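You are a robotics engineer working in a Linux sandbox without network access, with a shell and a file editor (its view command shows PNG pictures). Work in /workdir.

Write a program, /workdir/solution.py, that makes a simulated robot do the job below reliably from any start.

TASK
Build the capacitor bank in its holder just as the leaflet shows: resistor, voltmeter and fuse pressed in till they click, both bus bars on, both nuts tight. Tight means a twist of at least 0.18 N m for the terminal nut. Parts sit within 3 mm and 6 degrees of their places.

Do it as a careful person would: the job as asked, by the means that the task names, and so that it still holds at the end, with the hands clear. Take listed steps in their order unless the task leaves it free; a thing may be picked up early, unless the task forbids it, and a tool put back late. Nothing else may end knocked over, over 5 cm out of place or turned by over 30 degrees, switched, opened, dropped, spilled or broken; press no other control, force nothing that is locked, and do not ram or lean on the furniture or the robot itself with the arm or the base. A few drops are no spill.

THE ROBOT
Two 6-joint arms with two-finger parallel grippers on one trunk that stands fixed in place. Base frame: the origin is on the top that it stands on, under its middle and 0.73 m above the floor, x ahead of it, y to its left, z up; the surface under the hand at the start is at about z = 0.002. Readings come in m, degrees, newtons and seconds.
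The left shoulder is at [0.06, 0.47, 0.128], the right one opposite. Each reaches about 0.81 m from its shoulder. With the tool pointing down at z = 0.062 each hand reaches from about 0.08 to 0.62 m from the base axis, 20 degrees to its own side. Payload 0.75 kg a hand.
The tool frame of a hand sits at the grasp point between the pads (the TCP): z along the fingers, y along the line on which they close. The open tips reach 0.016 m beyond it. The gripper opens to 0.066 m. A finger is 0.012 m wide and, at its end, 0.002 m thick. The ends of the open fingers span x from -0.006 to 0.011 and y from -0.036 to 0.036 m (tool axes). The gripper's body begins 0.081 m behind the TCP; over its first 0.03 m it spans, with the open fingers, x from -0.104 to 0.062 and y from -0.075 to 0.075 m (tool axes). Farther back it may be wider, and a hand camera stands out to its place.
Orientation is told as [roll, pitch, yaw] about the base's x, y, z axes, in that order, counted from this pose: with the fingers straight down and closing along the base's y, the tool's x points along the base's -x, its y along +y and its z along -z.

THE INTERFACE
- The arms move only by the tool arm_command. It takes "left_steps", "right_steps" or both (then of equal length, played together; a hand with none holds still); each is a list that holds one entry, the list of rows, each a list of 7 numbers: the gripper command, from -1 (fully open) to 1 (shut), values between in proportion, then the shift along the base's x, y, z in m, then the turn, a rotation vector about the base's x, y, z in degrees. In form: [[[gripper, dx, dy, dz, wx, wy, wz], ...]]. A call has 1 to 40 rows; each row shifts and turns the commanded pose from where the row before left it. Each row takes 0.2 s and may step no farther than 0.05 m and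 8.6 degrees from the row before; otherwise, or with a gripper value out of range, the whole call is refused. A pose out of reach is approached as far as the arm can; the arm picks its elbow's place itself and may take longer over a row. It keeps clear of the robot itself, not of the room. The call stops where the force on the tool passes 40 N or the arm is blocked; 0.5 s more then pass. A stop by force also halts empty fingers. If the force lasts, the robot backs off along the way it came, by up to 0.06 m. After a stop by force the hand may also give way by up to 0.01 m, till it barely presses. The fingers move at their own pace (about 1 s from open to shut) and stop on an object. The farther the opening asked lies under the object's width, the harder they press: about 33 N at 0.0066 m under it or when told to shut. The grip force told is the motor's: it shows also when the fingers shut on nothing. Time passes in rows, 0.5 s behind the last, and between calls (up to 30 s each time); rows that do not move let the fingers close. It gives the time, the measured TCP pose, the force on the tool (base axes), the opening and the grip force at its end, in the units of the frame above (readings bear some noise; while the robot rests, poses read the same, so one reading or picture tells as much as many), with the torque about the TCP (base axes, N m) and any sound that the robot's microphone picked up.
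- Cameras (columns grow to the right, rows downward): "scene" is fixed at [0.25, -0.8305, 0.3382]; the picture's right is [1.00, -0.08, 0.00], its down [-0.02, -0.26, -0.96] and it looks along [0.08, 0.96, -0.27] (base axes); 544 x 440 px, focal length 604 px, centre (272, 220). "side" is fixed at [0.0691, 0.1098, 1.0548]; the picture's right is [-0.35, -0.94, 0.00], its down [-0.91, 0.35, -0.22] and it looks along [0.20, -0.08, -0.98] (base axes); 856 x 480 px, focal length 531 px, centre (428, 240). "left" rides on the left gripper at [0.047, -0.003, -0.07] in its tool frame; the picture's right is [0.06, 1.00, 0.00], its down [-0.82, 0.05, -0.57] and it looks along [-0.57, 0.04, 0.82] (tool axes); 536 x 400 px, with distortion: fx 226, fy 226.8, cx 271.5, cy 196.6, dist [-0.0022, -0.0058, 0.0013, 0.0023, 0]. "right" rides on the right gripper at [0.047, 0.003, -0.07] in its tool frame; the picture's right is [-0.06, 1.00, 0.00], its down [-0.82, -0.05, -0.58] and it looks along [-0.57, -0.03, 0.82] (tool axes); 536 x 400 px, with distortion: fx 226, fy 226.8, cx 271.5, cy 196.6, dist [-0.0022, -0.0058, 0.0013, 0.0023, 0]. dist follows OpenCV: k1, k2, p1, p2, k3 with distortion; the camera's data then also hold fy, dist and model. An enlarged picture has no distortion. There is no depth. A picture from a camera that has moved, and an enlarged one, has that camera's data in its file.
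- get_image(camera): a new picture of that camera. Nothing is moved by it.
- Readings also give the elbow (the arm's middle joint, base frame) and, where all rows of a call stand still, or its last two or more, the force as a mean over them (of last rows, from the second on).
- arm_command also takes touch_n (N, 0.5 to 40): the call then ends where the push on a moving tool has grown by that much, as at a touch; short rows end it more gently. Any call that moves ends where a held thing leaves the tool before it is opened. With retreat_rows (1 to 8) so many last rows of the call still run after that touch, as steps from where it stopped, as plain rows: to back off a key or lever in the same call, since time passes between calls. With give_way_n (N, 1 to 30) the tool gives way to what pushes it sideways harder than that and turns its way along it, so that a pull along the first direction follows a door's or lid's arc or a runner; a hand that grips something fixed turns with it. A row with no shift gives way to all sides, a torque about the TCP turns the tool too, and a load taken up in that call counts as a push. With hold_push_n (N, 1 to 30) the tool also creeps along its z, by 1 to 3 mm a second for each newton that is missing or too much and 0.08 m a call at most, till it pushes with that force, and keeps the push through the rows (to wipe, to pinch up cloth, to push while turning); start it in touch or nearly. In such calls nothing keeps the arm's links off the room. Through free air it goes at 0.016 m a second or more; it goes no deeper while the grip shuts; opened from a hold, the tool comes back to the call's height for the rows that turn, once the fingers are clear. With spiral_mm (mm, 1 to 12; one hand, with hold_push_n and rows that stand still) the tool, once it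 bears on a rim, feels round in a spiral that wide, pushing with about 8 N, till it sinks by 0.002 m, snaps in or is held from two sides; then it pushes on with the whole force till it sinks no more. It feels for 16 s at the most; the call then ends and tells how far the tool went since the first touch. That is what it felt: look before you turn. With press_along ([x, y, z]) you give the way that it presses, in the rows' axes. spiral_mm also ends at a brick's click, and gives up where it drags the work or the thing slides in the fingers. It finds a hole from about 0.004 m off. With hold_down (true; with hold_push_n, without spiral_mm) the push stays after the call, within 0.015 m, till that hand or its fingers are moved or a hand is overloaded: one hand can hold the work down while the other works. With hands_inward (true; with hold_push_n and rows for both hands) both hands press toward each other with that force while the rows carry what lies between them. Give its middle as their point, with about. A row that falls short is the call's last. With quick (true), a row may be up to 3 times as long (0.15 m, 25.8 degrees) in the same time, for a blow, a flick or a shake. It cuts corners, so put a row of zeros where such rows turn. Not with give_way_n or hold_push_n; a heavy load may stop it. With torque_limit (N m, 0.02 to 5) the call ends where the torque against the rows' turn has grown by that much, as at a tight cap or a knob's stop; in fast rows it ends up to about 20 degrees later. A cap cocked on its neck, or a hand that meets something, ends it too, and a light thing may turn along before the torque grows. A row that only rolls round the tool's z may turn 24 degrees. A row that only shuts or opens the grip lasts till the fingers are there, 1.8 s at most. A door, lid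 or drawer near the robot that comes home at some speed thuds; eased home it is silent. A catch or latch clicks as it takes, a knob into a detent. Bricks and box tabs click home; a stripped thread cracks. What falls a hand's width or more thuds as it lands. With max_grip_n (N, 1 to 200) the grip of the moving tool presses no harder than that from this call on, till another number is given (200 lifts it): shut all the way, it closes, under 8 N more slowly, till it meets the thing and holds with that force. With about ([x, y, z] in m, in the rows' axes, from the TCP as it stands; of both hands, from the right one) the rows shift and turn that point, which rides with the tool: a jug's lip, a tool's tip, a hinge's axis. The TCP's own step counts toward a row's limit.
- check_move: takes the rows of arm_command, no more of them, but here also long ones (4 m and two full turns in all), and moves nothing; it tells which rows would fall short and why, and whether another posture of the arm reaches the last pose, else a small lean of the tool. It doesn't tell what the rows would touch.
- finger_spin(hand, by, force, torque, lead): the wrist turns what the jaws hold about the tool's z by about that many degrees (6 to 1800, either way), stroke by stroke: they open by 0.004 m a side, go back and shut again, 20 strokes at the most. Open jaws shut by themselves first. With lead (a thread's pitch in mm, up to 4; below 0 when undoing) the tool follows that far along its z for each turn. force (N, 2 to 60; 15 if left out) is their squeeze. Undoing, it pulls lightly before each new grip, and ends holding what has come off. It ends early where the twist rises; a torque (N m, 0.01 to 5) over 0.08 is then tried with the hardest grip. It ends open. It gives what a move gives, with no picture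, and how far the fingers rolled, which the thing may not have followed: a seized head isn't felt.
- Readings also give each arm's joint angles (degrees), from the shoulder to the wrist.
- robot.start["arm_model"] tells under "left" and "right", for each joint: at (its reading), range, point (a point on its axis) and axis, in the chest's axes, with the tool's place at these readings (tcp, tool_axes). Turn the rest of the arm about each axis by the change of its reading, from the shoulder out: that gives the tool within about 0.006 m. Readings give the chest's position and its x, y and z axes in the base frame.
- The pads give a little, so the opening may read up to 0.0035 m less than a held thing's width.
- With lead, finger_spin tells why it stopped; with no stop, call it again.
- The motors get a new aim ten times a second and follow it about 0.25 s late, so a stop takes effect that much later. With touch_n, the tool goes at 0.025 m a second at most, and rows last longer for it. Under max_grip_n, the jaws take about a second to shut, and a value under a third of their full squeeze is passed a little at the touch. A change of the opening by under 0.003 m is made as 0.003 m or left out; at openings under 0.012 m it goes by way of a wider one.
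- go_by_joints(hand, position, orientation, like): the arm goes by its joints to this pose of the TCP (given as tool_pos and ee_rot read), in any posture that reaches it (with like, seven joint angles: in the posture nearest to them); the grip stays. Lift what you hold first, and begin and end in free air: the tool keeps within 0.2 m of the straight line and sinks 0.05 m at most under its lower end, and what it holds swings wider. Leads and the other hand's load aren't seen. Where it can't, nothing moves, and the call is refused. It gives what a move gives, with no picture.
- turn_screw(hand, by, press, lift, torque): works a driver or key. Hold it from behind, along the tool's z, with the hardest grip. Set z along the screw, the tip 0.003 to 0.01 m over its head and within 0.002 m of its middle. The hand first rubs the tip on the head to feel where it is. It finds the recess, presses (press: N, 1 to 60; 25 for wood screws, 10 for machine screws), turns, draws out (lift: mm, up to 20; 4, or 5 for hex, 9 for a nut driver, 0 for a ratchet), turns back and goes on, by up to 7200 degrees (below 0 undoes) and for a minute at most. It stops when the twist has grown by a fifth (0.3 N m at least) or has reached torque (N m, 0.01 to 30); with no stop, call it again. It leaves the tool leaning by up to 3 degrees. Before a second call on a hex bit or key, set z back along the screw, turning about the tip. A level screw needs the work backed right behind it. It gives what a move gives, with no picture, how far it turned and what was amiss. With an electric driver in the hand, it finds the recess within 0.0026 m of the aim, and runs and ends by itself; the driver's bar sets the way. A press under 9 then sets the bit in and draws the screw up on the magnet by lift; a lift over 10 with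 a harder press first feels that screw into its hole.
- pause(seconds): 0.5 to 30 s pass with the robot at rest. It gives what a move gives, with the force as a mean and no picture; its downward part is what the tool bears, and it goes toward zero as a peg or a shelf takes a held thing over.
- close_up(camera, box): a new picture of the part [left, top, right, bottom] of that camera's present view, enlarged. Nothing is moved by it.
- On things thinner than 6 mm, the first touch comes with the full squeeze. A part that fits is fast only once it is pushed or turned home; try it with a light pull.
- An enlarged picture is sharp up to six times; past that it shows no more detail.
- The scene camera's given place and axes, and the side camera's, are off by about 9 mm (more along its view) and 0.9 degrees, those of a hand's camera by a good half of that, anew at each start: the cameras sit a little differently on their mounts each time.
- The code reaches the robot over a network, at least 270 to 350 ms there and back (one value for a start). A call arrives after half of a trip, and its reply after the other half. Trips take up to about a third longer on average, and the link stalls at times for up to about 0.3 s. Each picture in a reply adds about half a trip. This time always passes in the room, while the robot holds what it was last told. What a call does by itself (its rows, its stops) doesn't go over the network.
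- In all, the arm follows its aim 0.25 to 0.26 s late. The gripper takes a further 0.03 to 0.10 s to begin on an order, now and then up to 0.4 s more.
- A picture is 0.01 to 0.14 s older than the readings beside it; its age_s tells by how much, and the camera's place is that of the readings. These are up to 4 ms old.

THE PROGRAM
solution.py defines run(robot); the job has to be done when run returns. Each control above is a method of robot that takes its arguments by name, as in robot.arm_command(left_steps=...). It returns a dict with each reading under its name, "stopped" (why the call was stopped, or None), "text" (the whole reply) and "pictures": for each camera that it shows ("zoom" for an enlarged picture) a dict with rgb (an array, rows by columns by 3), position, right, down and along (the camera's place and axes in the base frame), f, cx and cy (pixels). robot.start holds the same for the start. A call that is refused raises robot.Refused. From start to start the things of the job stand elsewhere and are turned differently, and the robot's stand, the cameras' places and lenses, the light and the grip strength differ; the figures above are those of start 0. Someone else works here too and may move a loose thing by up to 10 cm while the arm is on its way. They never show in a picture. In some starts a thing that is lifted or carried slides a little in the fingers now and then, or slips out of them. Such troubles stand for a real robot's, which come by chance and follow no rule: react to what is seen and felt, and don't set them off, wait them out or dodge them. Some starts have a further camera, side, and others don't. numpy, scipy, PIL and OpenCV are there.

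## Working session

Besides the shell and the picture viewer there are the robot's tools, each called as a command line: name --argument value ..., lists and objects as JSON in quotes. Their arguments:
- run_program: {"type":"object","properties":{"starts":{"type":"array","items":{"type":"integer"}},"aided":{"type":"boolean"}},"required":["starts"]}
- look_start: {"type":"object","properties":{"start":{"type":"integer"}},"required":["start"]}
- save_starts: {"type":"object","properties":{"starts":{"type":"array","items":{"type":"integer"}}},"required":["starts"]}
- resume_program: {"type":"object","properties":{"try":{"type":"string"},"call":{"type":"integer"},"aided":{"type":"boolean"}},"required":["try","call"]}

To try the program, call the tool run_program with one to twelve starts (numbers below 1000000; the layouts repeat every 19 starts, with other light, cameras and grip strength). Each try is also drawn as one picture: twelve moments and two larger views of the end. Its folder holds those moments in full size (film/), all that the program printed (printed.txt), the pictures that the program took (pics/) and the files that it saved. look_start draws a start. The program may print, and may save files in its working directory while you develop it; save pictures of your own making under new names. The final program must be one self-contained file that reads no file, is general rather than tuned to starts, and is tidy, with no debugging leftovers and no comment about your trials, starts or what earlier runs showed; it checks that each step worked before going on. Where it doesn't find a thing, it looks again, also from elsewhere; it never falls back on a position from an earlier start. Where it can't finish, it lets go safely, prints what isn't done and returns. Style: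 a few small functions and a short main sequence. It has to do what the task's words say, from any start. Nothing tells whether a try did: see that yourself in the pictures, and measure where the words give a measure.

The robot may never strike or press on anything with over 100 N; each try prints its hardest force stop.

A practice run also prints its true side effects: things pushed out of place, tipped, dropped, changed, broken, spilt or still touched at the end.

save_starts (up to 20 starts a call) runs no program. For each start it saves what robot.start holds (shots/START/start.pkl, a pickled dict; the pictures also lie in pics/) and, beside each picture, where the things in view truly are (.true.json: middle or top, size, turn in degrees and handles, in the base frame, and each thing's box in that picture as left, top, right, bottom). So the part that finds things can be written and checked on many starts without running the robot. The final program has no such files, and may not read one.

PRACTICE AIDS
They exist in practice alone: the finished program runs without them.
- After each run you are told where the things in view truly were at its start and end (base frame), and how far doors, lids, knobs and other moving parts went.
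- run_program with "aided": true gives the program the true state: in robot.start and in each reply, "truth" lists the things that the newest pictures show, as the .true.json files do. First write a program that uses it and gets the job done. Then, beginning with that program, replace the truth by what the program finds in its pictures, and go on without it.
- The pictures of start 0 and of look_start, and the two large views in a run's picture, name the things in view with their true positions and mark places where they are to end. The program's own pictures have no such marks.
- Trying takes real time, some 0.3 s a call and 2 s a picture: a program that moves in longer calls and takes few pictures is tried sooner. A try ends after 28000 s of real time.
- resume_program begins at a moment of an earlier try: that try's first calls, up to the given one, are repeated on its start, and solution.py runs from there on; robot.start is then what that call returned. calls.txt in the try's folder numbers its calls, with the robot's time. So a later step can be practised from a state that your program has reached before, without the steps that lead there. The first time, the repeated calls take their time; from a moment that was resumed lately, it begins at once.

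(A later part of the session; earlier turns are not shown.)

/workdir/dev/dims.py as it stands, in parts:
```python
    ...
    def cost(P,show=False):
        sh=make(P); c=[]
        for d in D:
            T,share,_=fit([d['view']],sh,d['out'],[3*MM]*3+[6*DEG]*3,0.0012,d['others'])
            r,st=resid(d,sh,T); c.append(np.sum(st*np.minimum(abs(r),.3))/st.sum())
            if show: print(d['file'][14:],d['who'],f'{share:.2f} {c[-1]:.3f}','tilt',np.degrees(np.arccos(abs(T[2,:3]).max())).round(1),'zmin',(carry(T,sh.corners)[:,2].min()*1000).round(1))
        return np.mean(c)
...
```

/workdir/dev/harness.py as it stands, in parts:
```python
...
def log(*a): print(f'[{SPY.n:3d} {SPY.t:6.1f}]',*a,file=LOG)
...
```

View /workdir/runs/041_start354/film.png

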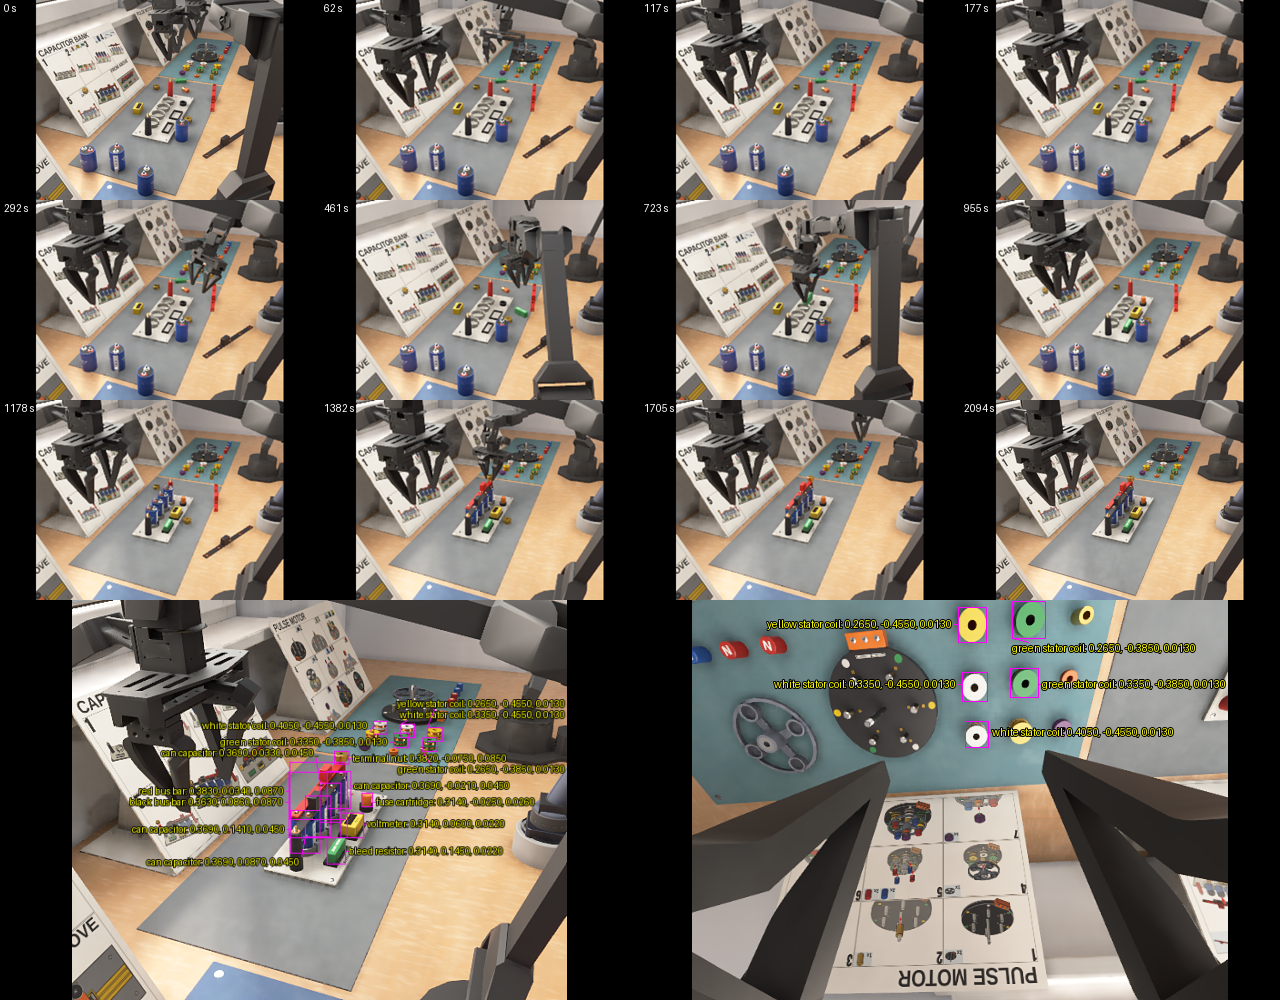

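```bash
cd /workdir/runs; for s in 342 355; do echo == $s; grep -B22 -A6 "TROUBLE.*held thing left" 041_start$s/log.txt | cut -c1-190; done
```

```text
== 342
[677 1355.0]   fit check_hold nut share 0.97 moved [ 0.1  0.1 -0.5  0.7 -0.  -0. ] at [ 446.3 -245.5   21.4]
[677 1355.0] held [ 0.1 -0.   0.5  0.2 -0.3  0. ] 0.0264
[679 1358.5]   fit check_hold nut share 0.94 moved [ 0.3  0.1  0.1  0.4 -0.7 -0.1] at [ 383.  -179.7  106.6]
[679 1358.5] held [ 0.2  0.   0.4  0.8 -0.4  0.1] 0.0264
[682 1361.9]   fit check_hold nut share 0.94 moved [ 0.  -0.2  0.1 -0.5 -0.1  0. ] at [ 380.7 -179.4  102.9]
[682 1361.9] held [ 0.2 -0.   0.3 -0.1  0.1 -0. ] 0.0264
[683 1361.9]   fit place_seen holder share 0.99 moved [-0.2  0.4 -0.1  0.1  0.1 -0.1] at [373.2 -44.2   9.9]
[684 1364.6]     trim miss [0.3 0.2 2.6] max 0.4 rot [-1.3  1.7 -0. ] z 100.8 lag [0.9 1.5 7.5] F [4.2 3.4 2. ] short 2.0
[685 1366.1]     trim miss [-0.4 -0.4  0.2] max 0.6 rot [-1.3  1.7 -0. ] z 97.0 lag [1.4 2.  7.9] F [4.1 4.7 2.9] short -0.4
[686 1367.6]     trim miss [ 0.6  0.2 -0.2] max 0.6 rot [-0.9  1.3 -0. ] z 93.0 lag [0.9 1.8 8.6] F [4.8 4.7 2.6] short -0.7
[687 1369.0]     trim miss [-0.2  0.2  0.1] max 0.3 rot [-0.8  1.2  0.1] z 89.1 lag [1.2 1.6 9.1] F [5.5 4.6 2. ] short -0.5
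[688 1370.3]     trim miss [0.1 0.1 1.5] max 0.1 rot [-0.7  1.1  0. ] z 87.7 lag [1.2 1.6 8. ] F [4.9 4.9 3.3] short 1.1
[689 1371.8]     trim miss [0.  0.  1.7] max 0.0 rot [-0.5  0.9  0. ] z 84.5 lag [1.2 1.7 7.1] F [3.2 2.5 2.2] short 0.9
[690 1373.4]     trim miss [-0.4 -0.3  3.2] max 0.5 rot [-0.1  0.8  0. ] z 82.7 lag [1.6 2.  4.7] F [3.1 3.3 9.9] short 2.4
[691 1374.8]     trim miss [-0.1 -0.1  4.8] max 0.2 rot [0.4 0.  0. ] z 82.6 lag [1.7 2.1 0.6] F [ 1.1 -0.4 14.7] short 4.0
[692 1376.0]   pushed False [0.2 6.9]
[693 1380.9]     roll (155, 10) [ 380.4 -179.8  105. ] j6 154.8 M -0.01 0.0264 [(0.091, -147.0)]
[695 1383.4]     trim miss [ 0.  -0.  -3.9] max 0.0 rot [-0.  -0.1 -0. ] z 88.4 lag [ 2.   1.9 13.5] F [-0.4 -0.8 -7.6] short -3.3
[696 1384.9]     trim miss [-0.2 -0.2 -3.8] max 0.3 rot [-0.2  0.2  0.2] z 88.6 lag [ 2.1  2.  16.7] F [ -2.8  -2.5 -16.3] short -3.2
[697 1386.3]     trim miss [-0.4 -1.1 -1.8] max 1.1 rot [-0.3  0.4  0. ] z 90.9 lag [ 2.3  2.9 18. ] F [ -2.5  -3.2 -17.1] short -1.2
[697 1386.3] CAUGHT False
[698 1391.1]    * arm_command stopped in row 18 (right hand): the held thing left the tool; the commanded pose is now the measured one stopped in row 18 (right hand): the held thing left the
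[698 1391.1] TROUBLE Trouble('the right hand was stopped on its way (stopped in row 18 (right hand): the held thing left the tool; the commanded pose is now the measured one)') hand [ 380.3 
[699 1393.2] CHECKPOINT find call 699
[701 1396.0]   fit place_seen holder share 0.73 moved [ 0.1  0.1 -0.7  0.1  0.2 -0. ] at [372.9 -44.5   9.3]
[701 1396.0]   fit look_into nut share 0.82 moved [-0.6  1.6  2.6  2.1  0.8  0.1] at [ 382.2 -179.3   77.7]
[701 1396.0]   fit look_into nut share 0.83 moved [-0.4  0.2  0.6  0.3 -0.1  0.1] at [ 380.7 -179.5   81.8]
[701 1396.0] INTO nut [-0.6  1.6  2.6  2.   0.5  0.1] foot 3.1 (array([ 382., -175.,   91.]), [(-47.0, 0)])
[701 1396.0] MISSING []
== 355
[760 1527.0]       TRUTH terminal nut [241. 102.  31.] -54.0 1
[761 1527.0]   fit check_hold nut share 1.00 moved [-0.5  0.5 -0.7  0.8  0.1 -0. ] at [233.5 102.   22. ]
[761 1527.0] held [-0.6  0.1  0.6  0.6 -0.1  0. ] 0.0262
[763 1534.7]   fit check_hold nut share 0.94 moved [ 0.2  0.   0.2  0.3 -0.5 -0. ] at [353.9 195.  107. ]
[763 1534.7] held [-0.5  0.1  0.4  0.5  0.2  0. ] 0.0262
[766 1538.1]   fit check_hold nut share 0.98 moved [ 0.1  0.   0.1  0.3 -0.3 -0.1] at [353.4 196.7 102.1]
[766 1538.1] held [-0.5  0.1  0.4  0.4  0.3  0.1] 0.0262
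[767 1538.1]   fit place_seen holder share 0.87 moved [ 0.3  0.1 -0.1 -0.   0.1  0.2] at [364.8  61.2   9.9]
[768 1541.0]     trim miss [0.9 0.3 1.2] max 1.0 rot [1.  1.3 0.2] z 98.7 lag [ 0.7 -1.6  7.5] F [ 4.4 -3.8  2.9] short 0.6
[769 1542.5]     trim miss [-0.7  0.2 -2.1] max 0.8 rot [0.7 1.4 0.2] z 92.6 lag [ 1.6 -1.8 10.2] F [ 5.9 -5.9  1.5] short -2.7
[770 1544.0]     trim miss [ 0.  -0.6  2.3] max 0.6 rot [0.4 1.2 0.2] z 91.0 lag [ 1.5 -1.3  8.4] F [ 4.7 -4.4  0.5] short 1.7
[771 1545.5]     trim miss [-0.   0.1 -0.4] max 0.2 rot [ 0.3  0.9 -0.2] z 86.7 lag [ 1.7 -1.5  9.4] F [ 5.2 -5.2  1.3] short -1.0
[772 1547.0]     trim miss [-0.8 -0.2  1.2] max 0.9 rot [ 0.1  0.8 -0.3] z 82.9 lag [ 2.5 -1.4  9. ] F [ 3.2 -4.   4.6] short 0.4
[773 1548.4]     trim miss [-0.6 -0.2  4.9] max 0.7 rot [-0.3  0.4 -0.1] z 83.0 lag [ 3.  -1.3  4.9] F [ 2.6 -4.1 10.8] short 4.1
[774 1549.9]     trim miss [-0.4 -0.2  4.7] max 0.5 rot [-0.6 -0.5 -0.1] z 82.6 lag [ 3.3 -1.   0.9] F [-0.7 -1.  13.6] short 3.9
[775 1550.9]   pushed False [0.5 6.7]
[776 1558.0]     roll (155, 10) [353.2 195.7 105. ] j6 154.8 M 0.02 0.0262 [(0.091, -72.0)]
[778 1560.6]     trim miss [-0.   0.1 -3.8] max 0.1 rot [-0.  0. -0.] z 88.5 lag [ 2.1 -2.1 12.4] F [-1.3  0.1 -9.2] short -3.2
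[779 1562.1]     trim miss [-0.1  0.  -3.8] max 0.1 rot [ 0. -0. -0.] z 88.7 lag [ 2.1 -2.  15.6] F [ -0.1   1.3 -17. ] short -3.2
[780 1563.6]     trim miss [-1.3  0.7 -1.7] max 1.6 rot [ 0.7  0.8 -0.3] z 91.0 lag [ 3.3 -2.6 16.9] F [ -1.3   1.  -16.6] short -1.1
[780 1563.6] CAUGHT False
[781 1568.6]    * arm_command stopped in row 19 (left hand): the held thing left the tool; the commanded pose is now the measured one stopped in row 19 (left hand): the held thing left the t
[781 1568.6] TROUBLE Trouble('the left hand was stopped on its way (stopped in row 19 (left hand): the held thing left the tool; the commanded pose is now the measured one)') hand [352.6 198
[782 1570.7] CHECKPOINT find call 782
[784 1573.8]   fit place_seen holder share 0.83 moved [-0.3 -0.5  0.2  0.3  0.   0. ] at [364.2  61.8  10.2]
[784 1573.8]   fit look_into nut share 0.93 moved [-0.2  0.1  7.4 -0.2 -1.4 -0.1] at [352.5 196.8  83.8]
[784 1573.8]   fit look_into nut share 0.95 moved [-0.5  0.   1.8 -0.2 -1.4 -0.1] at [352.4 197.1  84.4]
[784 1573.8] INTO nut [-0.2  0.1  7.4 -0.5 -1.4 -0.1] foot 7.8 (array([362., 195.,  91.]), [(44.0, 0)])
[784 1573.8] MISSING []
```

```bash
cd /workdir/runs; awk '/\[84[0-9] /,/\[91[0-9] /' 041_start350/log.txt | cut -c1-190; grep -h "CAUGHT" 0[34]*/log.txt | awk '{print $NF}' | sort | uniq -c
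```

```text
[840 1701.8]       TRUTH terminal nut [243. 103.  27.] -94.0 2
[841 1701.8]   fit check_hold nut share 0.99 moved [ 0.1  0.  -0.5  0.4 -0.2  0. ] at [242.7 103.9  17.6]
[841 1701.8] held [-0.1 -0.1  0.8 -0.4  0.8  0. ] 0.0262
[843 1709.6]   fit check_hold nut share 0.95 moved [-0.1 -0.   0.1  0.3  0.2  0.1] at [361.8 195.2 107. ]
[843 1709.6] held [-0.  -0.1  0.7 -0.3  1.  -0.1] 0.0262
[846 1712.9]   fit check_hold nut share 0.92 moved [-0.1 -0.   0.1  0.3  0.1 -0. ] at [362.3 197.4 100.6]
[846 1712.9] held [ 0.  -0.1  0.7 -0.3  1.1  0. ] 0.0262
[847 1712.9]   fit place_seen holder share 0.93 moved [-0.   0.1 -0.4  0.1  0.2  0.2] at [372.   61.3   9.6]
[848 1715.6]     trim miss [0.3 0.4 1.6] max 0.5 rot [0.6 1.8 0.2] z 97.5 lag [ 1.3 -2.2  8. ] F [ 3.5 -3.7  1.9] short 1.0
[849 1717.1]     trim miss [ 0.2  0.5 -0. ] max 0.5 rot [ 0.3  1.6 -0.2] z 93.6 lag [ 1.3 -2.7  8.6] F [ 4.4 -4.9  1.3] short -0.6
[850 1718.6]     trim miss [-1.   1.2 -1. ] max 1.6 rot [ 0.3  1.6 -0.2] z 88.6 lag [ 2.4 -3.9 10.2] F [ 6.3 -5.8  0.5] short -1.6
[851 1720.0]     trim miss [-0.1 -0.9  1.9] max 0.9 rot [-0.3  1.3  0.1] z 88.6 lag [ 2.4 -2.9  8.7] F [ 4.  -4.7  1.3] short 1.6
[852 1721.3]     trim miss [ 0.3 -0.3  1.1] max 0.5 rot [-0.3  1.3  0.2] z 87.8 lag [ 2.1 -2.8  7.8] F [ 5.1 -4.1  0.6] short 0.8
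[853 1722.8]     trim miss [-0.9 -0.1 -0.1] max 0.9 rot [-0.5  0.9  0.1] z 82.7 lag [ 3.1 -2.7  8.7] F [ 4.7 -5.   6.2] short -0.9
[854 1724.2]     trim miss [-0.8 -0.2  4.9] max 0.8 rot [-0.9  0.2 -0.2] z 82.6 lag [ 3.8 -2.6  4.6] F [ 3.6 -5.1  8.9] short 4.1
[855 1725.7]     trim miss [-0.6 -0.2  4.8] max 0.7 rot [-1.4 -0.4 -0.1] z 82.3 lag [ 4.2 -2.4  0.5] F [ 0.5 -1.8 12.6] short 4.0
[856 1726.7]   pushed False [0.8 6.5]
[857 1734.2]     roll (155, 10) [359.6 196.3 104.9] j6 154.7 M 0.02 0.0262 [(0.091, -114.0)]
[859 1736.8]     trim miss [ 0.   0.  -3.9] max 0.0 rot [-0.  -0.1  0. ] z 88.1 lag [ 2.2 -2.  12.4] F [  0.8  -1.4 -10.5] short -3.3
[860 1738.2]     trim miss [-0.3  0.1 -3.2] max 0.3 rot [ 0.4  0.2 -0.1] z 89.0 lag [ 2.5 -2.  15.1] F [  1.7  -1.  -17.7] short -2.6
[861 1739.9]     trim miss [-1.2  0.4 -2.2] max 1.3 rot [0.7 0.9 0. ] z 90.9 lag [ 3.5 -2.3 16.8] F [  0.3  -0.2 -17.1] short -1.6
[861 1739.9] CAUGHT False
[862 1744.5]    * arm_command stopped in row 17 (left hand): the held thing left the tool; the commanded pose is now the measured one stopped in row 17 (left hand): the held thing left the t
[862 1744.5] TROUBLE Trouble('the left hand was stopped on its way (stopped in row 17 (left hand): the held thing left the tool; the commanded pose is now the measured one)') hand [360.4 198
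[863 1746.6] CHECKPOINT find call 863
[865 1749.2]   fit place_seen holder share 0.82 moved [ 0.2  0.  -0.1 -0.  -0.1  0. ] at [371.9  61.1   9.9]
[865 1749.2]   fit look_into nut share 0.69 moved [ 2.9 -0.6 -2.  -0.2 -0.5 -0.2] at [360.3 193.2  74. ]
[865 1749.2]   fit look_into nut share 0.78 moved [ 0.5 -0.6 -0.3  0.   0.2 -0. ] at [360.3 195.6  81.8]
[865 1749.2] INTO nut [ 0.5 -0.6  5.8  0.   0.3 -0. ] foot 5.8 (array([362., 195.,  91.]), [(-28.0, 0)])
[865 1749.2] MISSING []
[865 1749.2] CHECKPOINT nut call 865
[865 1749.2] MOVE nut cost 0.2 left lean 0>0 width 28 from [360.3 195.6  91.1] to [360.9 196.2  76.3] place 0
[867 1756.5]   fit look_at nut share 0.96 moved [ 0.2 -0.   0.4  0.5  0.3 -0. ] at [360.3 195.5  82.4]
[869 1758.6]   fit look_at nut share 0.91 moved [-0.1 -0.1  0.3  1.   0.8 -0.2] at [360.2 195.6  82.7]
[872 1763.4]     trim miss [-1.8 -0.7  0.8] max 2.0 rot [ 0.7  0.4 -0.2] z 92.1 lag [ 3.6 -1.   9.2] F [ 3.9 -4.8  1. ] short 0.2
[873 1764.9]     trim miss [-0.6 -0.4  0.3] max 0.8 rot [ 0.4 -0.2 -0.3] z 88.4 lag [ 4.  -0.8  9.5] F [ 3.  -2.8  0.9] short -0.3
[874 1766.8]     opening 0 -> 26.2 force 32.9 tool moved [-1.5  0.   0.6  0.2 -0.4 -0.4]
[875 1768.3]     trim miss [0.1 0.  4.9] max 0.1 rot [ 0.5 -1.4 -0.1] z 82.1 lag [ 3.  -2.3  5.9] F [ 4.2 -4.8  8.4] short 4.1
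[876 1769.8]     trim miss [ 0.2 -0.2  4.8] max 0.3 rot [-0.2 -2.  -0.1] z 81.7 lag [ 2.8 -2.2  2. ] F [-0.1 -1.1 13.6] short 4.0
[877 1770.9]   pushed False [0.3 6.1]
[878 1780.1]     roll (155, 10) [359.1 196.2 103.7] j6 154.9 M 0.0 0.0262 [(0.09, 73.0)]
[880 1782.7]     trim miss [-0.  -0.  -3.9] max 0.0 rot [ 0.   0.1 -0. ] z 86.9 lag [ 2.2 -1.9 12.4] F [  0.1   0.3 -11.9] short -3.3
[881 1784.1]     trim miss [-0.3  0.1 -3.7] max 0.3 rot [ 0.2  0.3 -0.1] z 87.2 lag [ 2.4 -1.9 15.6] F [  1.8   0.  -17.4] short -3.1
[882 1785.5]     trim miss [-0.9  0.2 -2.1] max 1.0 rot [ 0.5  0.8 -0.2] z 89.2 lag [ 3.2 -2.1 17.1] F [  1.1   1.2 -17.9] short -1.5
[882 1785.5] CAUGHT False
[884 1787.4]   fit check_hold nut share 0.95 moved [ 3.2 -2.3 -9.8 -0.2  2.   0.1] at [360.4 195.7  82.2]
[884 1787.4] held [ 5.5 -0.1  9.5 -1.2 -0.8 -0.1] 0.0262
[885 1789.7]    * arm_command stopped in row 2 (left hand): the held thing left the tool; the commanded pose is now the measured one stopped in row 2 (left hand): the held thing left the too
[885 1789.7] TROUBLE Trouble('the left hand was stopped on its way (stopped in row 2 (left hand): the held thing left the tool; the commanded pose is now the measured one)') hand [356.7 196.
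[886 1791.8] CHECKPOINT find call 886
[888 1794.3]   fit place_seen holder share 0.91 moved [-0.1  0.4  0.5 -0.   0.1  0. ] at [372.3  61.4  10.5]
[888 1794.3]   fit look_into nut share 0.83 moved [ 0.2 -1.3  2.8 -0.7  0.3  0. ] at [360.  196.   79.9]
[888 1794.3]   fit look_into nut share 0.77 moved [ 0.1 -1.2 -2.5 -0.8  0.7 -0. ] at [360.  196.1  80.6]
[888 1794.3] INTO nut [ 0.2 -1.3  2.8 -0.7  0.1  0. ] foot 3.0 (array([362., 195.,  90.]), [(76.0, 0)])
[888 1794.3] MISSING []
[888 1794.3] CHECKPOINT nut call 888
[888 1794.3] MOVE nut cost 0.8 left lean 1>0 width 28 from [359.7 196.   88.1] to [360.9 196.2  76.3] place 0
[891 1806.5]   fit look_at nut share 0.93 moved [ 0.4  0.8  2.6  0.3 -0.3  0. ] at [360.4 195.6  81.7]
[893 1808.6]   fit look_at nut share 0.96 moved [-0.4 -0.3  0.1 -0.3  0.9 -0.2] at [360.1 195.9  81.8]
[896 1813.7]     trim miss [1.1 0.5 1.7] max 1.2 rot [ 0.4  0.  -0.3] z 91.9 lag [-0.2 -1.9  7.7] F [ 3.6 -3.8  1.9] short 1.1
[897 1815.1]     trim miss [-0.2 -0.5  1.1] max 0.5 rot [-0.   0.2 -0.2] z 89.0 lag [ 0.2 -1.5  7.2] F [ 3.7 -3.4  2.1] short 0.5
[898 1816.5]     trim miss [-0.3 -0.1  0.5] max 0.4 rot [-0.1  0.2 -0.2] z 87.6 lag [ 0.5 -1.5  7.1] F [ 4.2 -4.1  2. ] short 0.2
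[899 1818.1]     opening 0 -> 26.2 force 32.8 tool moved [-0.2 -0.3  0.4  0.1 -0.  -0.3]
[900 1819.6]     trim miss [ 0.1 -0.1  4.9] max 0.2 rot [ 0.3 -0.2 -0.1] z 81.5 lag [ 0.2 -1.9  3.3] F [ 2.3 -3.5 10.2] short 4.1
[901 1821.0]     trim miss [ 0.3 -0.4  4.8] max 0.5 rot [-0.2 -0.7 -0. ] z 81.2 lag [-0.1 -1.5 -0.8] F [-1.   0.7 16.4] short 4.1
[902 1822.0]   pushed False [0.4 5.4]
[903 1832.5]     roll (155, 10) [360.  195.9 103.2] j6 155.0 M 0.01 0.0262 [(0.089, 134.0)]
[905 1835.0]     trim miss [ 0.  -0.1 -4. ] max 0.1 rot [ 0.  0. -0.] z 86.4 lag [ 2.1 -2.  12.6] F [-3.4  4.5 -7.5] short -3.4
[906 1836.5]     trim miss [-0.2  0.1 -3.8] max 0.3 rot [ 0.6  0.6 -0.1] z 86.7 lag [ 2.2 -2.  15.8] F [ -4.6   3.1 -15. ] short -3.2
[907 1837.9]     trim miss [-0.3  0.1 -3.2] max 0.4 rot [ 0.5  0.6 -0.1] z 87.5 lag [ 2.4 -2.  18.4] F [ -3.6   2.8 -20.3] short -2.6
[907 1837.9] CAUGHT True
[909 1840.4]     opening 38 -> 37.2 force 0.1 tool moved [ 0.3 -0.2 -0.  -0.   0.   0. ]
[910 1844.5]     roll (-155, 22) [361.1 196.  104.5] j6 -154.6 M 0.0 0.0372 [(0.089, 134.0)]
      8 False
     59 True
```

```bash
cd /workdir/runs; python3 - <<'EOF'
import glob,re
rows=[]
for f in sorted(glob.glob('0*/log.txt')):
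    L=open(f).read().splitlines()
    for i,l in enumerate(L):
        if 'CAUGHT' in l:
            tr=[x for x in L[max(0,i-7):i] if 'trim miss' in x][-3:]
            ro=[x for x in L[max(0,i-9):i] if ' roll ' in x]
            try:
                z=[float(re.search(r' z ([\d.-]+)',x)[1]) for x in tr]; m=[float(re.search(r'miss \[(.*?)\]',x)[1].split()[2]) for x in tr]
                F=[float(re.search(r'F \[(.*?)\]',x)[1].split()[2]) for x in tr]
            except Exception as e: continue
            nxt=[x for x in L[i+1:i+6] if 'TROUBLE' in x or 'held ' in x]
            rows.append((l.split()[-1],f[:13],[round(4+a,1) for a in m],F,ro[-1][ro[-1].index('j6'):] if ro else '',nxt[0][12:70] if nxt and l.endswith('False') else ''))
for r in sorted(rows,key=lambda r:(r[0],-r[2][0]-r[2][1]))[:32]: print(*r)
print(len(rows))
EOF
```

```text
False 033_start213/ [4.6, 5.3, 0.0] [-3.1, 0.3, -4.5] j6 154.7 M 0.03 0.026 [(0.095, 99.0)]  held [ 0.4  0.1  1.5 -0.4  0.9  0.1] 0.026
False 041_start350/ [0.1, 0.8, 1.8] [-10.5, -17.7, -17.1] j6 154.7 M 0.02 0.0262 [(0.091, -114.0)]     * arm_command stopped in row 17 (left hand): the held 
False 033_start213/ [0.1, 0.7, 1.4] [-6.1, -16.5, -17.7] j6 154.6 M 0.09 0.0263 [(0.091, -68.0)]     * arm_command stopped in row 17 (right hand): the held
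False 041_start350/ [0.1, 0.3, 1.9] [-11.9, -17.4, -17.9] j6 154.9 M 0.0 0.0262 [(0.09, 73.0)]  held [ 5.5 -0.1  9.5 -1.2 -0.8 -0.1] 0.0262
False 041_start355/ [0.2, 0.2, 2.3] [-9.2, -17.0, -16.6] j6 154.8 M 0.02 0.0262 [(0.091, -72.0)]     * arm_command stopped in row 19 (left hand): the held 
False 041_start342/ [0.1, 0.2, 2.2] [-7.6, -16.3, -17.1] j6 154.8 M -0.01 0.0264 [(0.091, -147.0)]     * arm_command stopped in row 18 (right hand): the held
False 033_start216/ [0.1, 0.1, 1.8] [-4.9, -13.8, -16.4] j6 155.0 M -0.02 0.0263 [(0.091, -144.0)]     * arm_command stopped in row 18 (left hand): the held 
False 040_start323/ [0.1, 0.0, 1.9] [-5.0, -9.6, -16.6] j6 155.2 M 0.05 0.0264 [(0.09, -77.0)]     * arm_command stopped in row 25 (left hand): the held 
True 040_start340/ [0.0, 0.8, 1.1] [-7.8, -15.6, -17.9] j6 154.8 M 0.03 0.026 [(0.091, -115.0)] 
True 033_start213/ [0.2, 0.2, 1.0] [-16.7, -20.2, -20.7] j6 154.2 M 0.04 0.0257 [(0.09, 99.0)] 
True 040_start322/ [0.1, 0.2, 0.9] [-4.9, -15.4, -16.7] j6 154.7 M 0.06 0.0262 [(0.091, 93.0)] 
True 041_start353/ [0.1, 0.2, 1.1] [-3.3, -13.3, -16.0] j6 154.5 M 0.08 0.0262 [(0.091, -131.0)] 
True 033_start212/ [0.1, 0.1, 0.0] [-4.1, -15.5, -20.1] j6 154.4 M 0.1 0.0262 [(0.09, -28.0)] 
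True 033_start213/ [0.1, 0.1, 0.6] [-4.9, -13.1, -17.2] j6 154.9 M 0.07 0.0263 [(0.09, 116.0)] 
True 033_start216/ [0.1, 0.1, 0.1] [-1.7, -11.6, -18.4] j6 154.8 M 0.05 0.026 [(0.09, 149.0)] 
True 033_start216/ [0.0, 0.2, 0.3] [-4.7, -11.4, -17.6] j6 154.8 M 0.04 0.0257 [(0.09, 56.0)] 
True 033_start217/ [0.1, 0.1, 1.2] [-1.8, -14.0, -16.3] j6 154.3 M 0.08 0.0262 [(0.091, -19.0)] 
True 033_start219/ [0.1, 0.1, 1.4] [-2.8, -14.2, -18.7] j6 154.3 M 0.03 0.026 [(0.091, -95.0)] 
True 040_start333/ [0.1, 0.1, 1.0] [-7.7, -16.4, -17.8] j6 154.7 M 0.01 0.0261 [(0.091, -97.0)] 
True 040_start334/ [0.1, 0.1, 0.2] [0.3, -11.8, -14.9] j6 154.7 M 0.02 0.0262 [(0.091, -161.0)] 
True 040_start341/ [0.0, 0.2, 1.6] [-3.6, -15.5, -17.3] j6 154.5 M 0.06 0.0258 [(0.091, 81.0)] 
True 040_start345/ [0.1, 0.1, 0.4] [-1.4, -15.0, -17.1] j6 154.9 M 0.07 0.0262 [(0.091, -14.0)] 
True 040_start347/ [0.1, 0.1, 0.2] [-10.5, -15.1, -18.4] j6 155.0 M 0.01 0.0263 [(0.09, -44.0)] 
True 041_start342/ [0.0, 0.2, 0.9] [-2.3, -15.7, -16.5] j6 154.5 M 0.06 0.0264 [(0.091, 44.0)] 
True 041_start344/ [0.0, 0.2, 0.3] [-0.2, -15.7, -18.4] j6 154.9 M 0.07 0.026 [(0.091, -118.0)] 
True 041_start344/ [0.1, 0.1, 0.3] [1.8, -14.2, -17.6] j6 154.5 M 0.01 0.026 [(0.091, 136.0)] 
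True 041_start350/ [0.0, 0.2, 0.8] [-7.5, -15.0, -20.3] j6 155.0 M 0.01 0.0262 [(0.089, 134.0)] 
True 041_start351/ [0.0, 0.2, 0.1] [-4.4, -14.5, -19.7] j6 154.8 M -0.01 0.0262 [(0.091, -30.0)] 
True 041_start352/ [0.1, 0.1, 0.7] [-1.8, -14.5, -15.7] j6 154.9 M 0.01 0.0263 [(0.091, -95.0)] 
True 041_start355/ [0.1, 0.1, 0.8] [-2.9, -14.5, -15.8] j6 154.7 M 0.04 0.0259 [(0.09, 144.0)] 
True 041_start356/ [0.1, 0.1, 0.1] [-2.5, -11.0, -16.1] j6 154.4 M 0.08 0.0259 [(0.091, -149.0)] 
True 041_start356/ [0.1, 0.1, 0.9] [0.9, -10.1, -16.2] j6 155.1 M 0.01 0.0262 [(0.091, 68.0)] 
67
```

```bash
cd /workdir/runs; awk '/\[46[0-9] /,/\[511 /' 041_start344/log.txt | grep -v "trim miss\|likest" | cut -c1-190 | tail -32; echo; awk '/\[525 /,/\[66[0-9] /' 041_start344/log.txt | grep "MOVE\|TROUBLE\|RESULT\|INDUCED\|pushed" | cut -c1-190; echo; awk '/\[33[0-9] /,/\[355 /' 041_start353/log.txt | cut -c1-190 | tail -32
```

```text
[461 1007.4] CHECKPOINT fuse call 461
[461 1007.4] MOVE fuse cost 1.6 right lean 1>0 width 18 from [245.9 -98.6  18.4] to [314.9 -76.1  10. ] place 0
[463 1011.6]   fit look_at fuse share 0.71 moved [ 0.7 -0.5 -1.6 -0.3 -0.8  0. ] at [245.1 -98.7   0.9]
[465 1013.9]   fit look_at fuse share 0.76 moved [-0.1 -0.3  0.9 -0.3 -0.5  0.3] at [245.  -98.4   1.8]
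[470 1021.9]     opening 0 -> 16.2 force 32.6 tool moved [ 0.2 -0.1  0.2  0.1  0.  -0. ]
[471 1023.8]       TRUTH fuse cartridge [ 243. -100.   35.] -63.0 1
[472 1023.8]   fit check_hold fuse share 0.91 moved [ 0.1 -0.1  0.3 -0.1 -0.2 -0. ] at [ 243.3 -102.1   19.5]
[472 1023.8] held [-0.8  0.1 -1.5  0.  -1.1  0. ] 0.0162
[474 1027.3]   fit check_hold fuse share 0.92 moved [-0.2  0.2 -1.  -0.1 -0.8 -0. ] at [317.3 -76.5 107.1]
[474 1027.3] held [-1.5  0.2 -0.5  0.3 -0.3  0. ] 0.0162
[475 1030.4]       TRUTH fuse cartridge [316. -73.  57.] -33.0 0
[477 1031.5]   fit check_hold fuse share 0.94 moved [ 0.1 -0.  -0.5 -0.2 -1.3 -0. ] at [316.7 -75.2  39.8]
[477 1031.5] held [-2.2  0.3  0.1  0.5  1.   0. ] 0.0162
[478 1031.5]   fit place_seen holder share 0.90 moved [0.7 0.3 0.2 0.2 0.1 0. ] at [373.5   8.   10.2]
[479 1034.0]       TRUTH fuse cartridge [315. -74.  54.] -33.0 0
[480 1035.3]       TRUTH fuse cartridge [315. -74.  51.] -33.0 0
[482 1038.2]       TRUTH fuse cartridge [314. -76.  43.] -32.0 0
[483 1039.7]       TRUTH fuse cartridge [314. -73.  43.] -32.0 1
[484 1041.0]       TRUTH fuse cartridge [313. -74.  40.] -32.0 0
[487 1044.8]       TRUTH fuse cartridge [314. -76.  38.] -33.0 1
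[488 1046.5]       TRUTH fuse cartridge [316. -74.  38.] -33.0 1
[494 1055.6]       TRUTH fuse cartridge [312. -76.  35.] -31.0 17
[500 1063.9]   pushed False [ 2.2 -5.3]
[503 1067.5]   fit check_hold fuse share 0.58 moved [-1.5  0.7  3.3 -1.8 -0.1 -0. ] at [317.3 -75.2  38.7]
[503 1067.5] held [-4.6 -0.8 -3.1 -1.5  2.   0. ] 0.0168
[504 1067.5]   fit place_seen holder share 0.90 moved [ 0.6  0.3  0.2  0.2  0.  -0.1] at [373.5   8.1  10.2]
[507 1073.1]       TRUTH fuse cartridge [311. -76.  59.] -30.0 16
[508 1074.3]       TRUTH fuse cartridge [310. -77.  56.] -30.0 16
[509 1075.9]       TRUTH fuse cartridge [310. -77.  52.] -30.0 16
[510 1077.3]       TRUTH fuse cartridge [311. -78.  46.] -30.0 17
[511 1078.8]       TRUTH fuse cartridge [310. -77.  41.] -30.0 17

[525 1098.0] TROUBLE Trouble('the fuse has turned in the fingers') hand [313.6 -76.3  66.7] opening 0.0168 truth (array([309., -77.,  62.]), [(-30.0, 17)])
[544 1128.0]   pushed False [ 3.9 -5.6]
[576 1208.0] MOVE fuse cost 8.3 right lean 1>0 width 18 from [237.4 -99.4  11.6] to [221.6 -91.3  10. ] place None
[591 1233.9] INDUCED DROP fuse 0.51 [ 227.2 -102.3  128.4]
[591 1233.9] TROUBLE Trouble('induced drop') hand [ 227.2 -102.3  128.4] opening 0.0 truth (array([ 264., -109.,   11.]), [(-103.0, 90)])
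[628 1341.9] MOVE fuse cost 9.4 right lean 0>0 width 18 from [ 263.7 -110.4   13.4] to [240.4 -84.7  10. ] place None
[651 1380.0]   pushed False [1.4 1.2]
[658 1389.9] RESULT [ 0.9  2.4 -0.4  1.3  0.1 -0.1] (array([245., -96.,  11.]), [(-163.0, 90)]) goal [ 245. -100.   10.]

[330  724.0]   fit look_at fuse share 0.66 moved [-0.2 -0.2 -1.7 -0.7 -0.7 -0. ] at [245.2 -96.4   2.3]
[333  729.7]     trim miss [-0.2 -0.7  0.5] max 0.7 rot [-0.2  0.5 -0.2] z 21.8 lag [ 2.2  4.8 10.5] F [2.4 6.2 1.9] short -0.1
[334  731.2]     opening 0 -> 16.6 force 33.4 tool moved [-0.2  0.   0.2 -0.1 -0.1 -0.1]
[335  733.0]       TRUTH fuse cartridge [244. -97.  37.] -26.0 1
[336  733.0]   fit check_hold fuse share 0.97 moved [-0.1  0.  -0.3 -0.3  0.   0. ] at [ 243.3 -100.9   21.5]
[336  733.0] held [-0.  -0.1  1.2 -0.3 -0.2 -0. ] 0.0166
[338  736.5]   fit check_hold fuse share 0.97 moved [-0.2  0.1 -0.9 -0.5 -0.5  0. ] at [ 314.  -128.1  106.4]
[338  736.5] held [-0.7 -0.   2.  -0.2  0.5 -0. ] 0.0166
[339  739.6]       TRUTH fuse cartridge [ 316. -123.   55.] 5.0 2
[341  740.8]   fit check_hold fuse share 0.93 moved [ 0.1 -0.  -0.1 -0.  -0.4 -0. ] at [ 315.3 -127.4   36.4]
[341  740.8] held [-0.8  0.1  2.1  0.2  0.8  0. ] 0.0166
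[342  740.8]   fit place_seen holder share 0.95 moved [ 0.2  0.1  0.6 -0.2  0.3  0. ] at [371.8 -43.7  10.6]
[343  743.5]       TRUTH fuse cartridge [ 315. -124.   50.] 5.0 2
[343  743.5]     trim miss [0.8 0.1 0.1] max 0.8 rot [-3.   1.6 -0.1] z 32.0 lag [ 2.1  3.  10.2] F [0.9 0.7 0.5] short -0.4
[344  744.9]       TRUTH fuse cartridge [ 314. -124.   46.] 5.0 1
[344  744.9]     trim miss [-0.5  0.   0.2] max 0.5 rot [-2.7  1.7  0. ] z 28.1 lag [ 2.8  3.1 10.6] F [3.  5.3 1.5] short -0.4
[345  746.5]     trim miss [0.2 1.1 2.9] max 1.1 rot [-2.4  1.5  0. ] z 27.0 lag [2.6 2.2 8.2] F [2.9 3.8 2.1] short 2.3
[346  747.7]       TRUTH fuse cartridge [ 313. -125.   40.] 5.0 1
[346  747.7]     trim miss [-1.1 -0.3 -1. ] max 1.2 rot [-2.3  1.4  0.1] z 22.7 lag [3.8 2.7 9.6] F [2.7 4.7 1.2] short -1.4
[347  749.0]     trim miss [-1.2 -0.4 -0.2] max 1.3 rot [-2.3  1.4  0.1] z 22.5 lag [4.9 3.1 9.7] F [1.6 1.8 1.8] short -0.1
[348  750.3]     trim miss [ 0.6 -0.1 -1.2] max 0.6 rot [-2.1  1.   0.2] z 21.5 lag [ 4.2  3.2 10.9] F [2.8 3.3 1.8] short -1.1
[349  751.7]     trim miss [ 0.5 -0.2 -1.3] max 0.5 rot [-2.1  1.   0.2] z 21.4 lag [ 3.8  3.4 11.9] F [ 2.7  2.3 -1.3] short -1.0
[350  753.0]     trim miss [-1.6 -2.6 -1.4] max 3.1 rot [-2.7  1.5 -0. ] z 21.2 lag [ 5.5  5.9 13.1] F [-2.7 -4.4 -2.8] short -1.2
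[351  754.3]     trim miss [-0.3 -0.9  0.1] max 0.9 rot [-2.4  1.3 -0. ] z 22.8 lag [ 5.6  6.4 12.8] F [-5.1 -5.8 -2.2] short 0.4
[352  755.7]       TRUTH fuse cartridge [ 317. -121.   40.] 5.0 1
[352  755.7]     trim miss [2.8 3.1 4.5] max 4.2 rot [-1.4  0.5  0. ] z 22.5 lag [2.8 3.3 9.1] F [2.7 3.1 1.3] short 3.8
[353  757.2]     trim miss [2.3 2.6 3.2] max 3.5 rot [-1.2  0.5 -0.1] z 20.7 lag [1.  1.3 6.5] F [3.5 5.5 6.9] short 2.5
[354  758.7]     trim miss [2.3 2.5 4.8] max 3.4 rot [-0.6  0.  -0. ] z 20.7 lag [-1.  -0.8  2.2] F [ 5.9  7.1 10.1] short 4.1
[355  760.2]       TRUTH fuse cartridge [ 316. -123.   38.] 5.0 3
```

```bash
cd /workdir/runs; python3 - <<'EOF'
import glob,re,collections
out=collections.defaultdict(list)
for f in sorted(glob.glob('03[3-9]*/log.txt')+glob.glob('04*/log.txt')+glob.glob('02[6-9]*/log.txt')+glob.glob('03[0-2]*/log.txt')):
    L=open(f).read().splitlines(); kind=None; tr=[]; seen=False
    for l in L:
        if 'MOVE' in l:
            m=re.search(r'MOVE (.*?) cost.* place (\w+)',l); kind=m[1] if m[2]!='None' else None; tr=[]; seen=False
        elif 'place_seen' in l: tr=[]; seen=True
        elif 'TROUBLE' in l: kind=None
        elif 'trim miss' in l:
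            try: tr.append((float(re.search(r' z ([\d.-]+)',l)[1])-10,float(re.search(r'short ([\d.-]+)',l)[1]),float(re.search(r'max ([\d.]+)',l)[1])))
            except: pass
        elif 'pushed' in l and kind in('resistor','voltmeter','fuse') and seen:
            s=0; first=None; 
            for z,sh,mx in tr:
                s=max(s+sh,0)
                if s>7 and first is None: first=(round(z,1),mx)
            out[kind].append((first,l.split()[-3 if False else 3] if False else ('True' in l),f[:12])); tr=[]; seen=False
for k,v in out.items():
    print(k,len(v),'failed',sum(not x[1] for x in v))
    print('  ok  ',sorted([x[0][0] for x in v if x[1] and x[0]]), 'no resistance',sum(1 for x in v if x[1] and not x[0]))
    print('  fail',[(x[0],x[2]) for x in v if not x[1]])
EOF
```

```text
resistor 68 failed 0
  ok   [-1.7, -0.5, 0.8, 1.2, 1.5, 1.7, 1.7, 1.7, 1.8, 1.8, 1.9, 1.9, 2.0, 2.0, 2.1, 2.1, 2.1, 2.2, 2.2, 2.3, 2.5, 2.6, 2.9, 3.0, 3.0, 3.0, 3.0, 3.1, 3.1, 3.1, 3.3, 3.3, 3.4, 3.4, 3.4, 3.6, 3.8, 3.9, 4.1, 4.2, 4.3, 4.3, 4.4, 4.4, 4.5, 4.5, 4.5, 4.5, 4.6, 4.6, 4.6, 4.6, 4.8, 4.8, 4.9, 4.9, 5.0, 5.0, 5.0, 5.1, 5.2, 5.4, 5.5, 5.6, 8.2] no resistance 3
  fail []
voltmeter 73 failed 5
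  ok   [-1.6, -1.4, -1.2, -0.9, -0.8, -0.8, -0.7, -0.7, -0.7, -0.6, -0.6, -0.4, -0.3, -0.2, -0.2, -0.1, -0.1, -0.1, 0.1, 0.1, 0.2, 0.2, 0.2, 0.2, 0.2, 0.2, 0.3, 0.3, 0.4, 0.6, 0.6, 0.6, 0.7, 0.7, 0.7, 0.7, 0.9, 1.0, 1.1, 1.1, 1.1, 1.2, 1.3, 1.3, 1.3, 2.4, 3.4, 3.5, 3.6, 3.6, 4.1, 4.3, 4.4, 4.5, 4.7, 4.7, 4.8, 4.9, 4.9, 4.9, 5.0, 5.0, 5.4, 5.4, 5.8, 6.5, 6.5, 9.0] no resistance 0
  fail [((7.0, 2.3), '028_start143'), ((5.3, 0.9), '033_start211'), ((3.3, 0.2), '033_start216'), ((0.6, 1.1), '033_start217'), ((-0.2, 0.5), '039_start324')]
fuse 85 failed 22
  ok   [0.8, 0.8, 1.1, 1.2, 1.3, 2.1, 2.2, 2.2, 2.3, 2.4, 2.5, 2.5, 2.6, 2.6, 2.6, 2.6, 2.6, 2.6, 2.7, 2.7, 2.7, 2.9, 2.9, 2.9, 2.9, 3.0, 3.0, 3.1, 3.1, 3.1, 3.2, 3.5, 3.8, 3.9, 3.9, 4.0, 4.1, 4.4, 4.5, 6.0, 7.0, 7.1, 7.6, 8.0, 8.4, 8.5, 8.7, 8.7, 9.0, 9.1, 9.1, 9.2, 9.3, 9.3, 9.4, 9.4, 9.4, 9.4, 9.6, 9.8, 10.0, 11.3] no resistance 1
  fail [((10.8, 1.7), '027_start130'), ((10.3, 0.6), '027_start130'), ((10.3, 1.2), '027_start130'), ((12.4, 5.2), '027_start130'), ((12.9, 4.5), '027_start130'), ((12.0, 3.3), '027_start130'), ((11.4, 0.6), '027_start130'), ((15.2, 0.6), '027_start130'), ((18.6, 1.7), '027_start130'), ((9.9, 0.7), '027_start130'), ((11.5, 0.4), '027_start130'), ((4.4, 1.6), '027_start130'), ((11.1, 0.5), '027_start130'), ((7.5, 0.7), '034_start214'), ((10.9, 3.5), '039_start323'), ((-6.1, 0.8), '039_start323'), ((2.8, 0.6), '039_start323'), ((9.2, 0.4), '040_start347'), ((10.4, 2.3), '041_start344'), ((-3.3, 1.5), '041_start344'), ((10.7, 3.4), '041_start353'), ((-11.5, 1.6), '041_start353')]
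```

```bash
cd /workdir/runs; python3 - <<'EOF'
import glob,re,collections
for f in sorted(glob.glob('0[2-4]*/log.txt')):
    if f<'026': continue
    L=open(f).read().splitlines(); kind=None; tr=[]; seen=False
    for l in L:
        if 'MOVE' in l:
            m=re.search(r'MOVE (.*?) cost.* place (\w+)',l); kind=m[1] if m[2]!='None' else None; tr=[]; seen=False
        elif 'place_seen' in l: tr=[]; seen=True
        elif 'TROUBLE' in l: kind=None
        elif 'trim miss' in l:
            try: tr.append((float(re.search(r' z ([\d.-]+)',l)[1])-10,float(re.search(r'short ([\d.-]+)',l)[1]),float(re.search(r'max ([\d.]+)',l)[1])))
            except: pass
        elif 'pushed' in l and kind in('resistor','voltmeter','fuse') and seen:
            s=0; hi=[]
            for z,sh,mx in tr:
                s=max(s+sh,0)
                if s>7 and z>6.5: hi.append((round(z,1),mx))
            if hi and '027' not in f: print(kind,'True' in l,f[:12],hi[:5],len(hi))
            tr=[]; seen=False
EOF
```

```text
fuse True 028_start140 [(10.0, 3.0)] 1
voltmeter True 028_start141 [(9.0, 0.8)] 1
fuse True 028_start142 [(8.5, 0.1), (8.0, 2.4)] 2
voltmeter False 028_start143 [(7.0, 2.3)] 1
fuse True 028_start149 [(7.6, 0.7)] 1
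fuse True 028_start151 [(8.7, 0.5), (8.5, 0.7), (8.2, 1.9), (6.9, 2.8)] 4
fuse True 033_start211 [(9.1, 1.2), (8.4, 0.6), (8.2, 0.6)] 3
fuse True 033_start212 [(9.3, 0.5), (9.5, 1.2), (9.4, 3.1)] 3
fuse True 033_start217 [(9.0, 0.7)] 1
fuse False 034_start214 [(7.5, 0.7), (7.5, 0.8), (7.4, 0.8), (7.4, 1.3), (6.9, 1.5)] 6
fuse True 034_start214 [(7.1, 2.2)] 1
fuse False 039_start323 [(10.9, 3.5), (10.8, 3.5), (10.5, 2.4), (9.6, 1.3), (6.7, 1.6)] 5
fuse True 039_start326 [(9.4, 0.5), (9.2, 0.5)] 2
fuse True 040_start322 [(9.2, 1.1), (8.9, 1.3), (8.3, 1.6)] 3
fuse True 040_start333 [(8.4, 0.4), (8.5, 0.4), (8.4, 0.5)] 3
fuse True 040_start341 [(9.4, 0.4), (9.3, 0.3), (9.0, 0.2)] 3
fuse True 040_start343 [(9.1, 0.7)] 1
fuse True 040_start345 [(8.7, 0.3), (8.7, 0.4)] 2
fuse False 040_start347 [(9.2, 0.4), (8.8, 0.4), (8.7, 0.4), (8.4, 0.5), (8.4, 0.5)] 8
fuse True 040_start347 [(9.4, 1.0), (9.3, 0.8), (9.0, 0.8), (8.8, 0.8)] 4
fuse True 041_start342 [(9.3, 0.9), (8.8, 0.7), (8.1, 2.2)] 3
fuse False 041_start344 [(10.4, 2.3), (10.2, 2.4), (10.3, 2.3), (8.3, 0.6), (7.5, 0.3)] 5
fuse True 041_start344 [(9.4, 0.8), (8.9, 0.9), (8.5, 0.7), (7.2, 0.6)] 4
fuse True 041_start350 [(9.6, 1.0), (9.4, 0.9)] 2
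fuse False 041_start353 [(10.7, 3.4), (10.5, 3.3), (9.2, 1.0), (6.6, 2.2)] 4
resistor True 041_start357 [(8.2, 0.8), (7.9, 0.9), (7.6, 1.0), (7.2, 1.1)] 4
```

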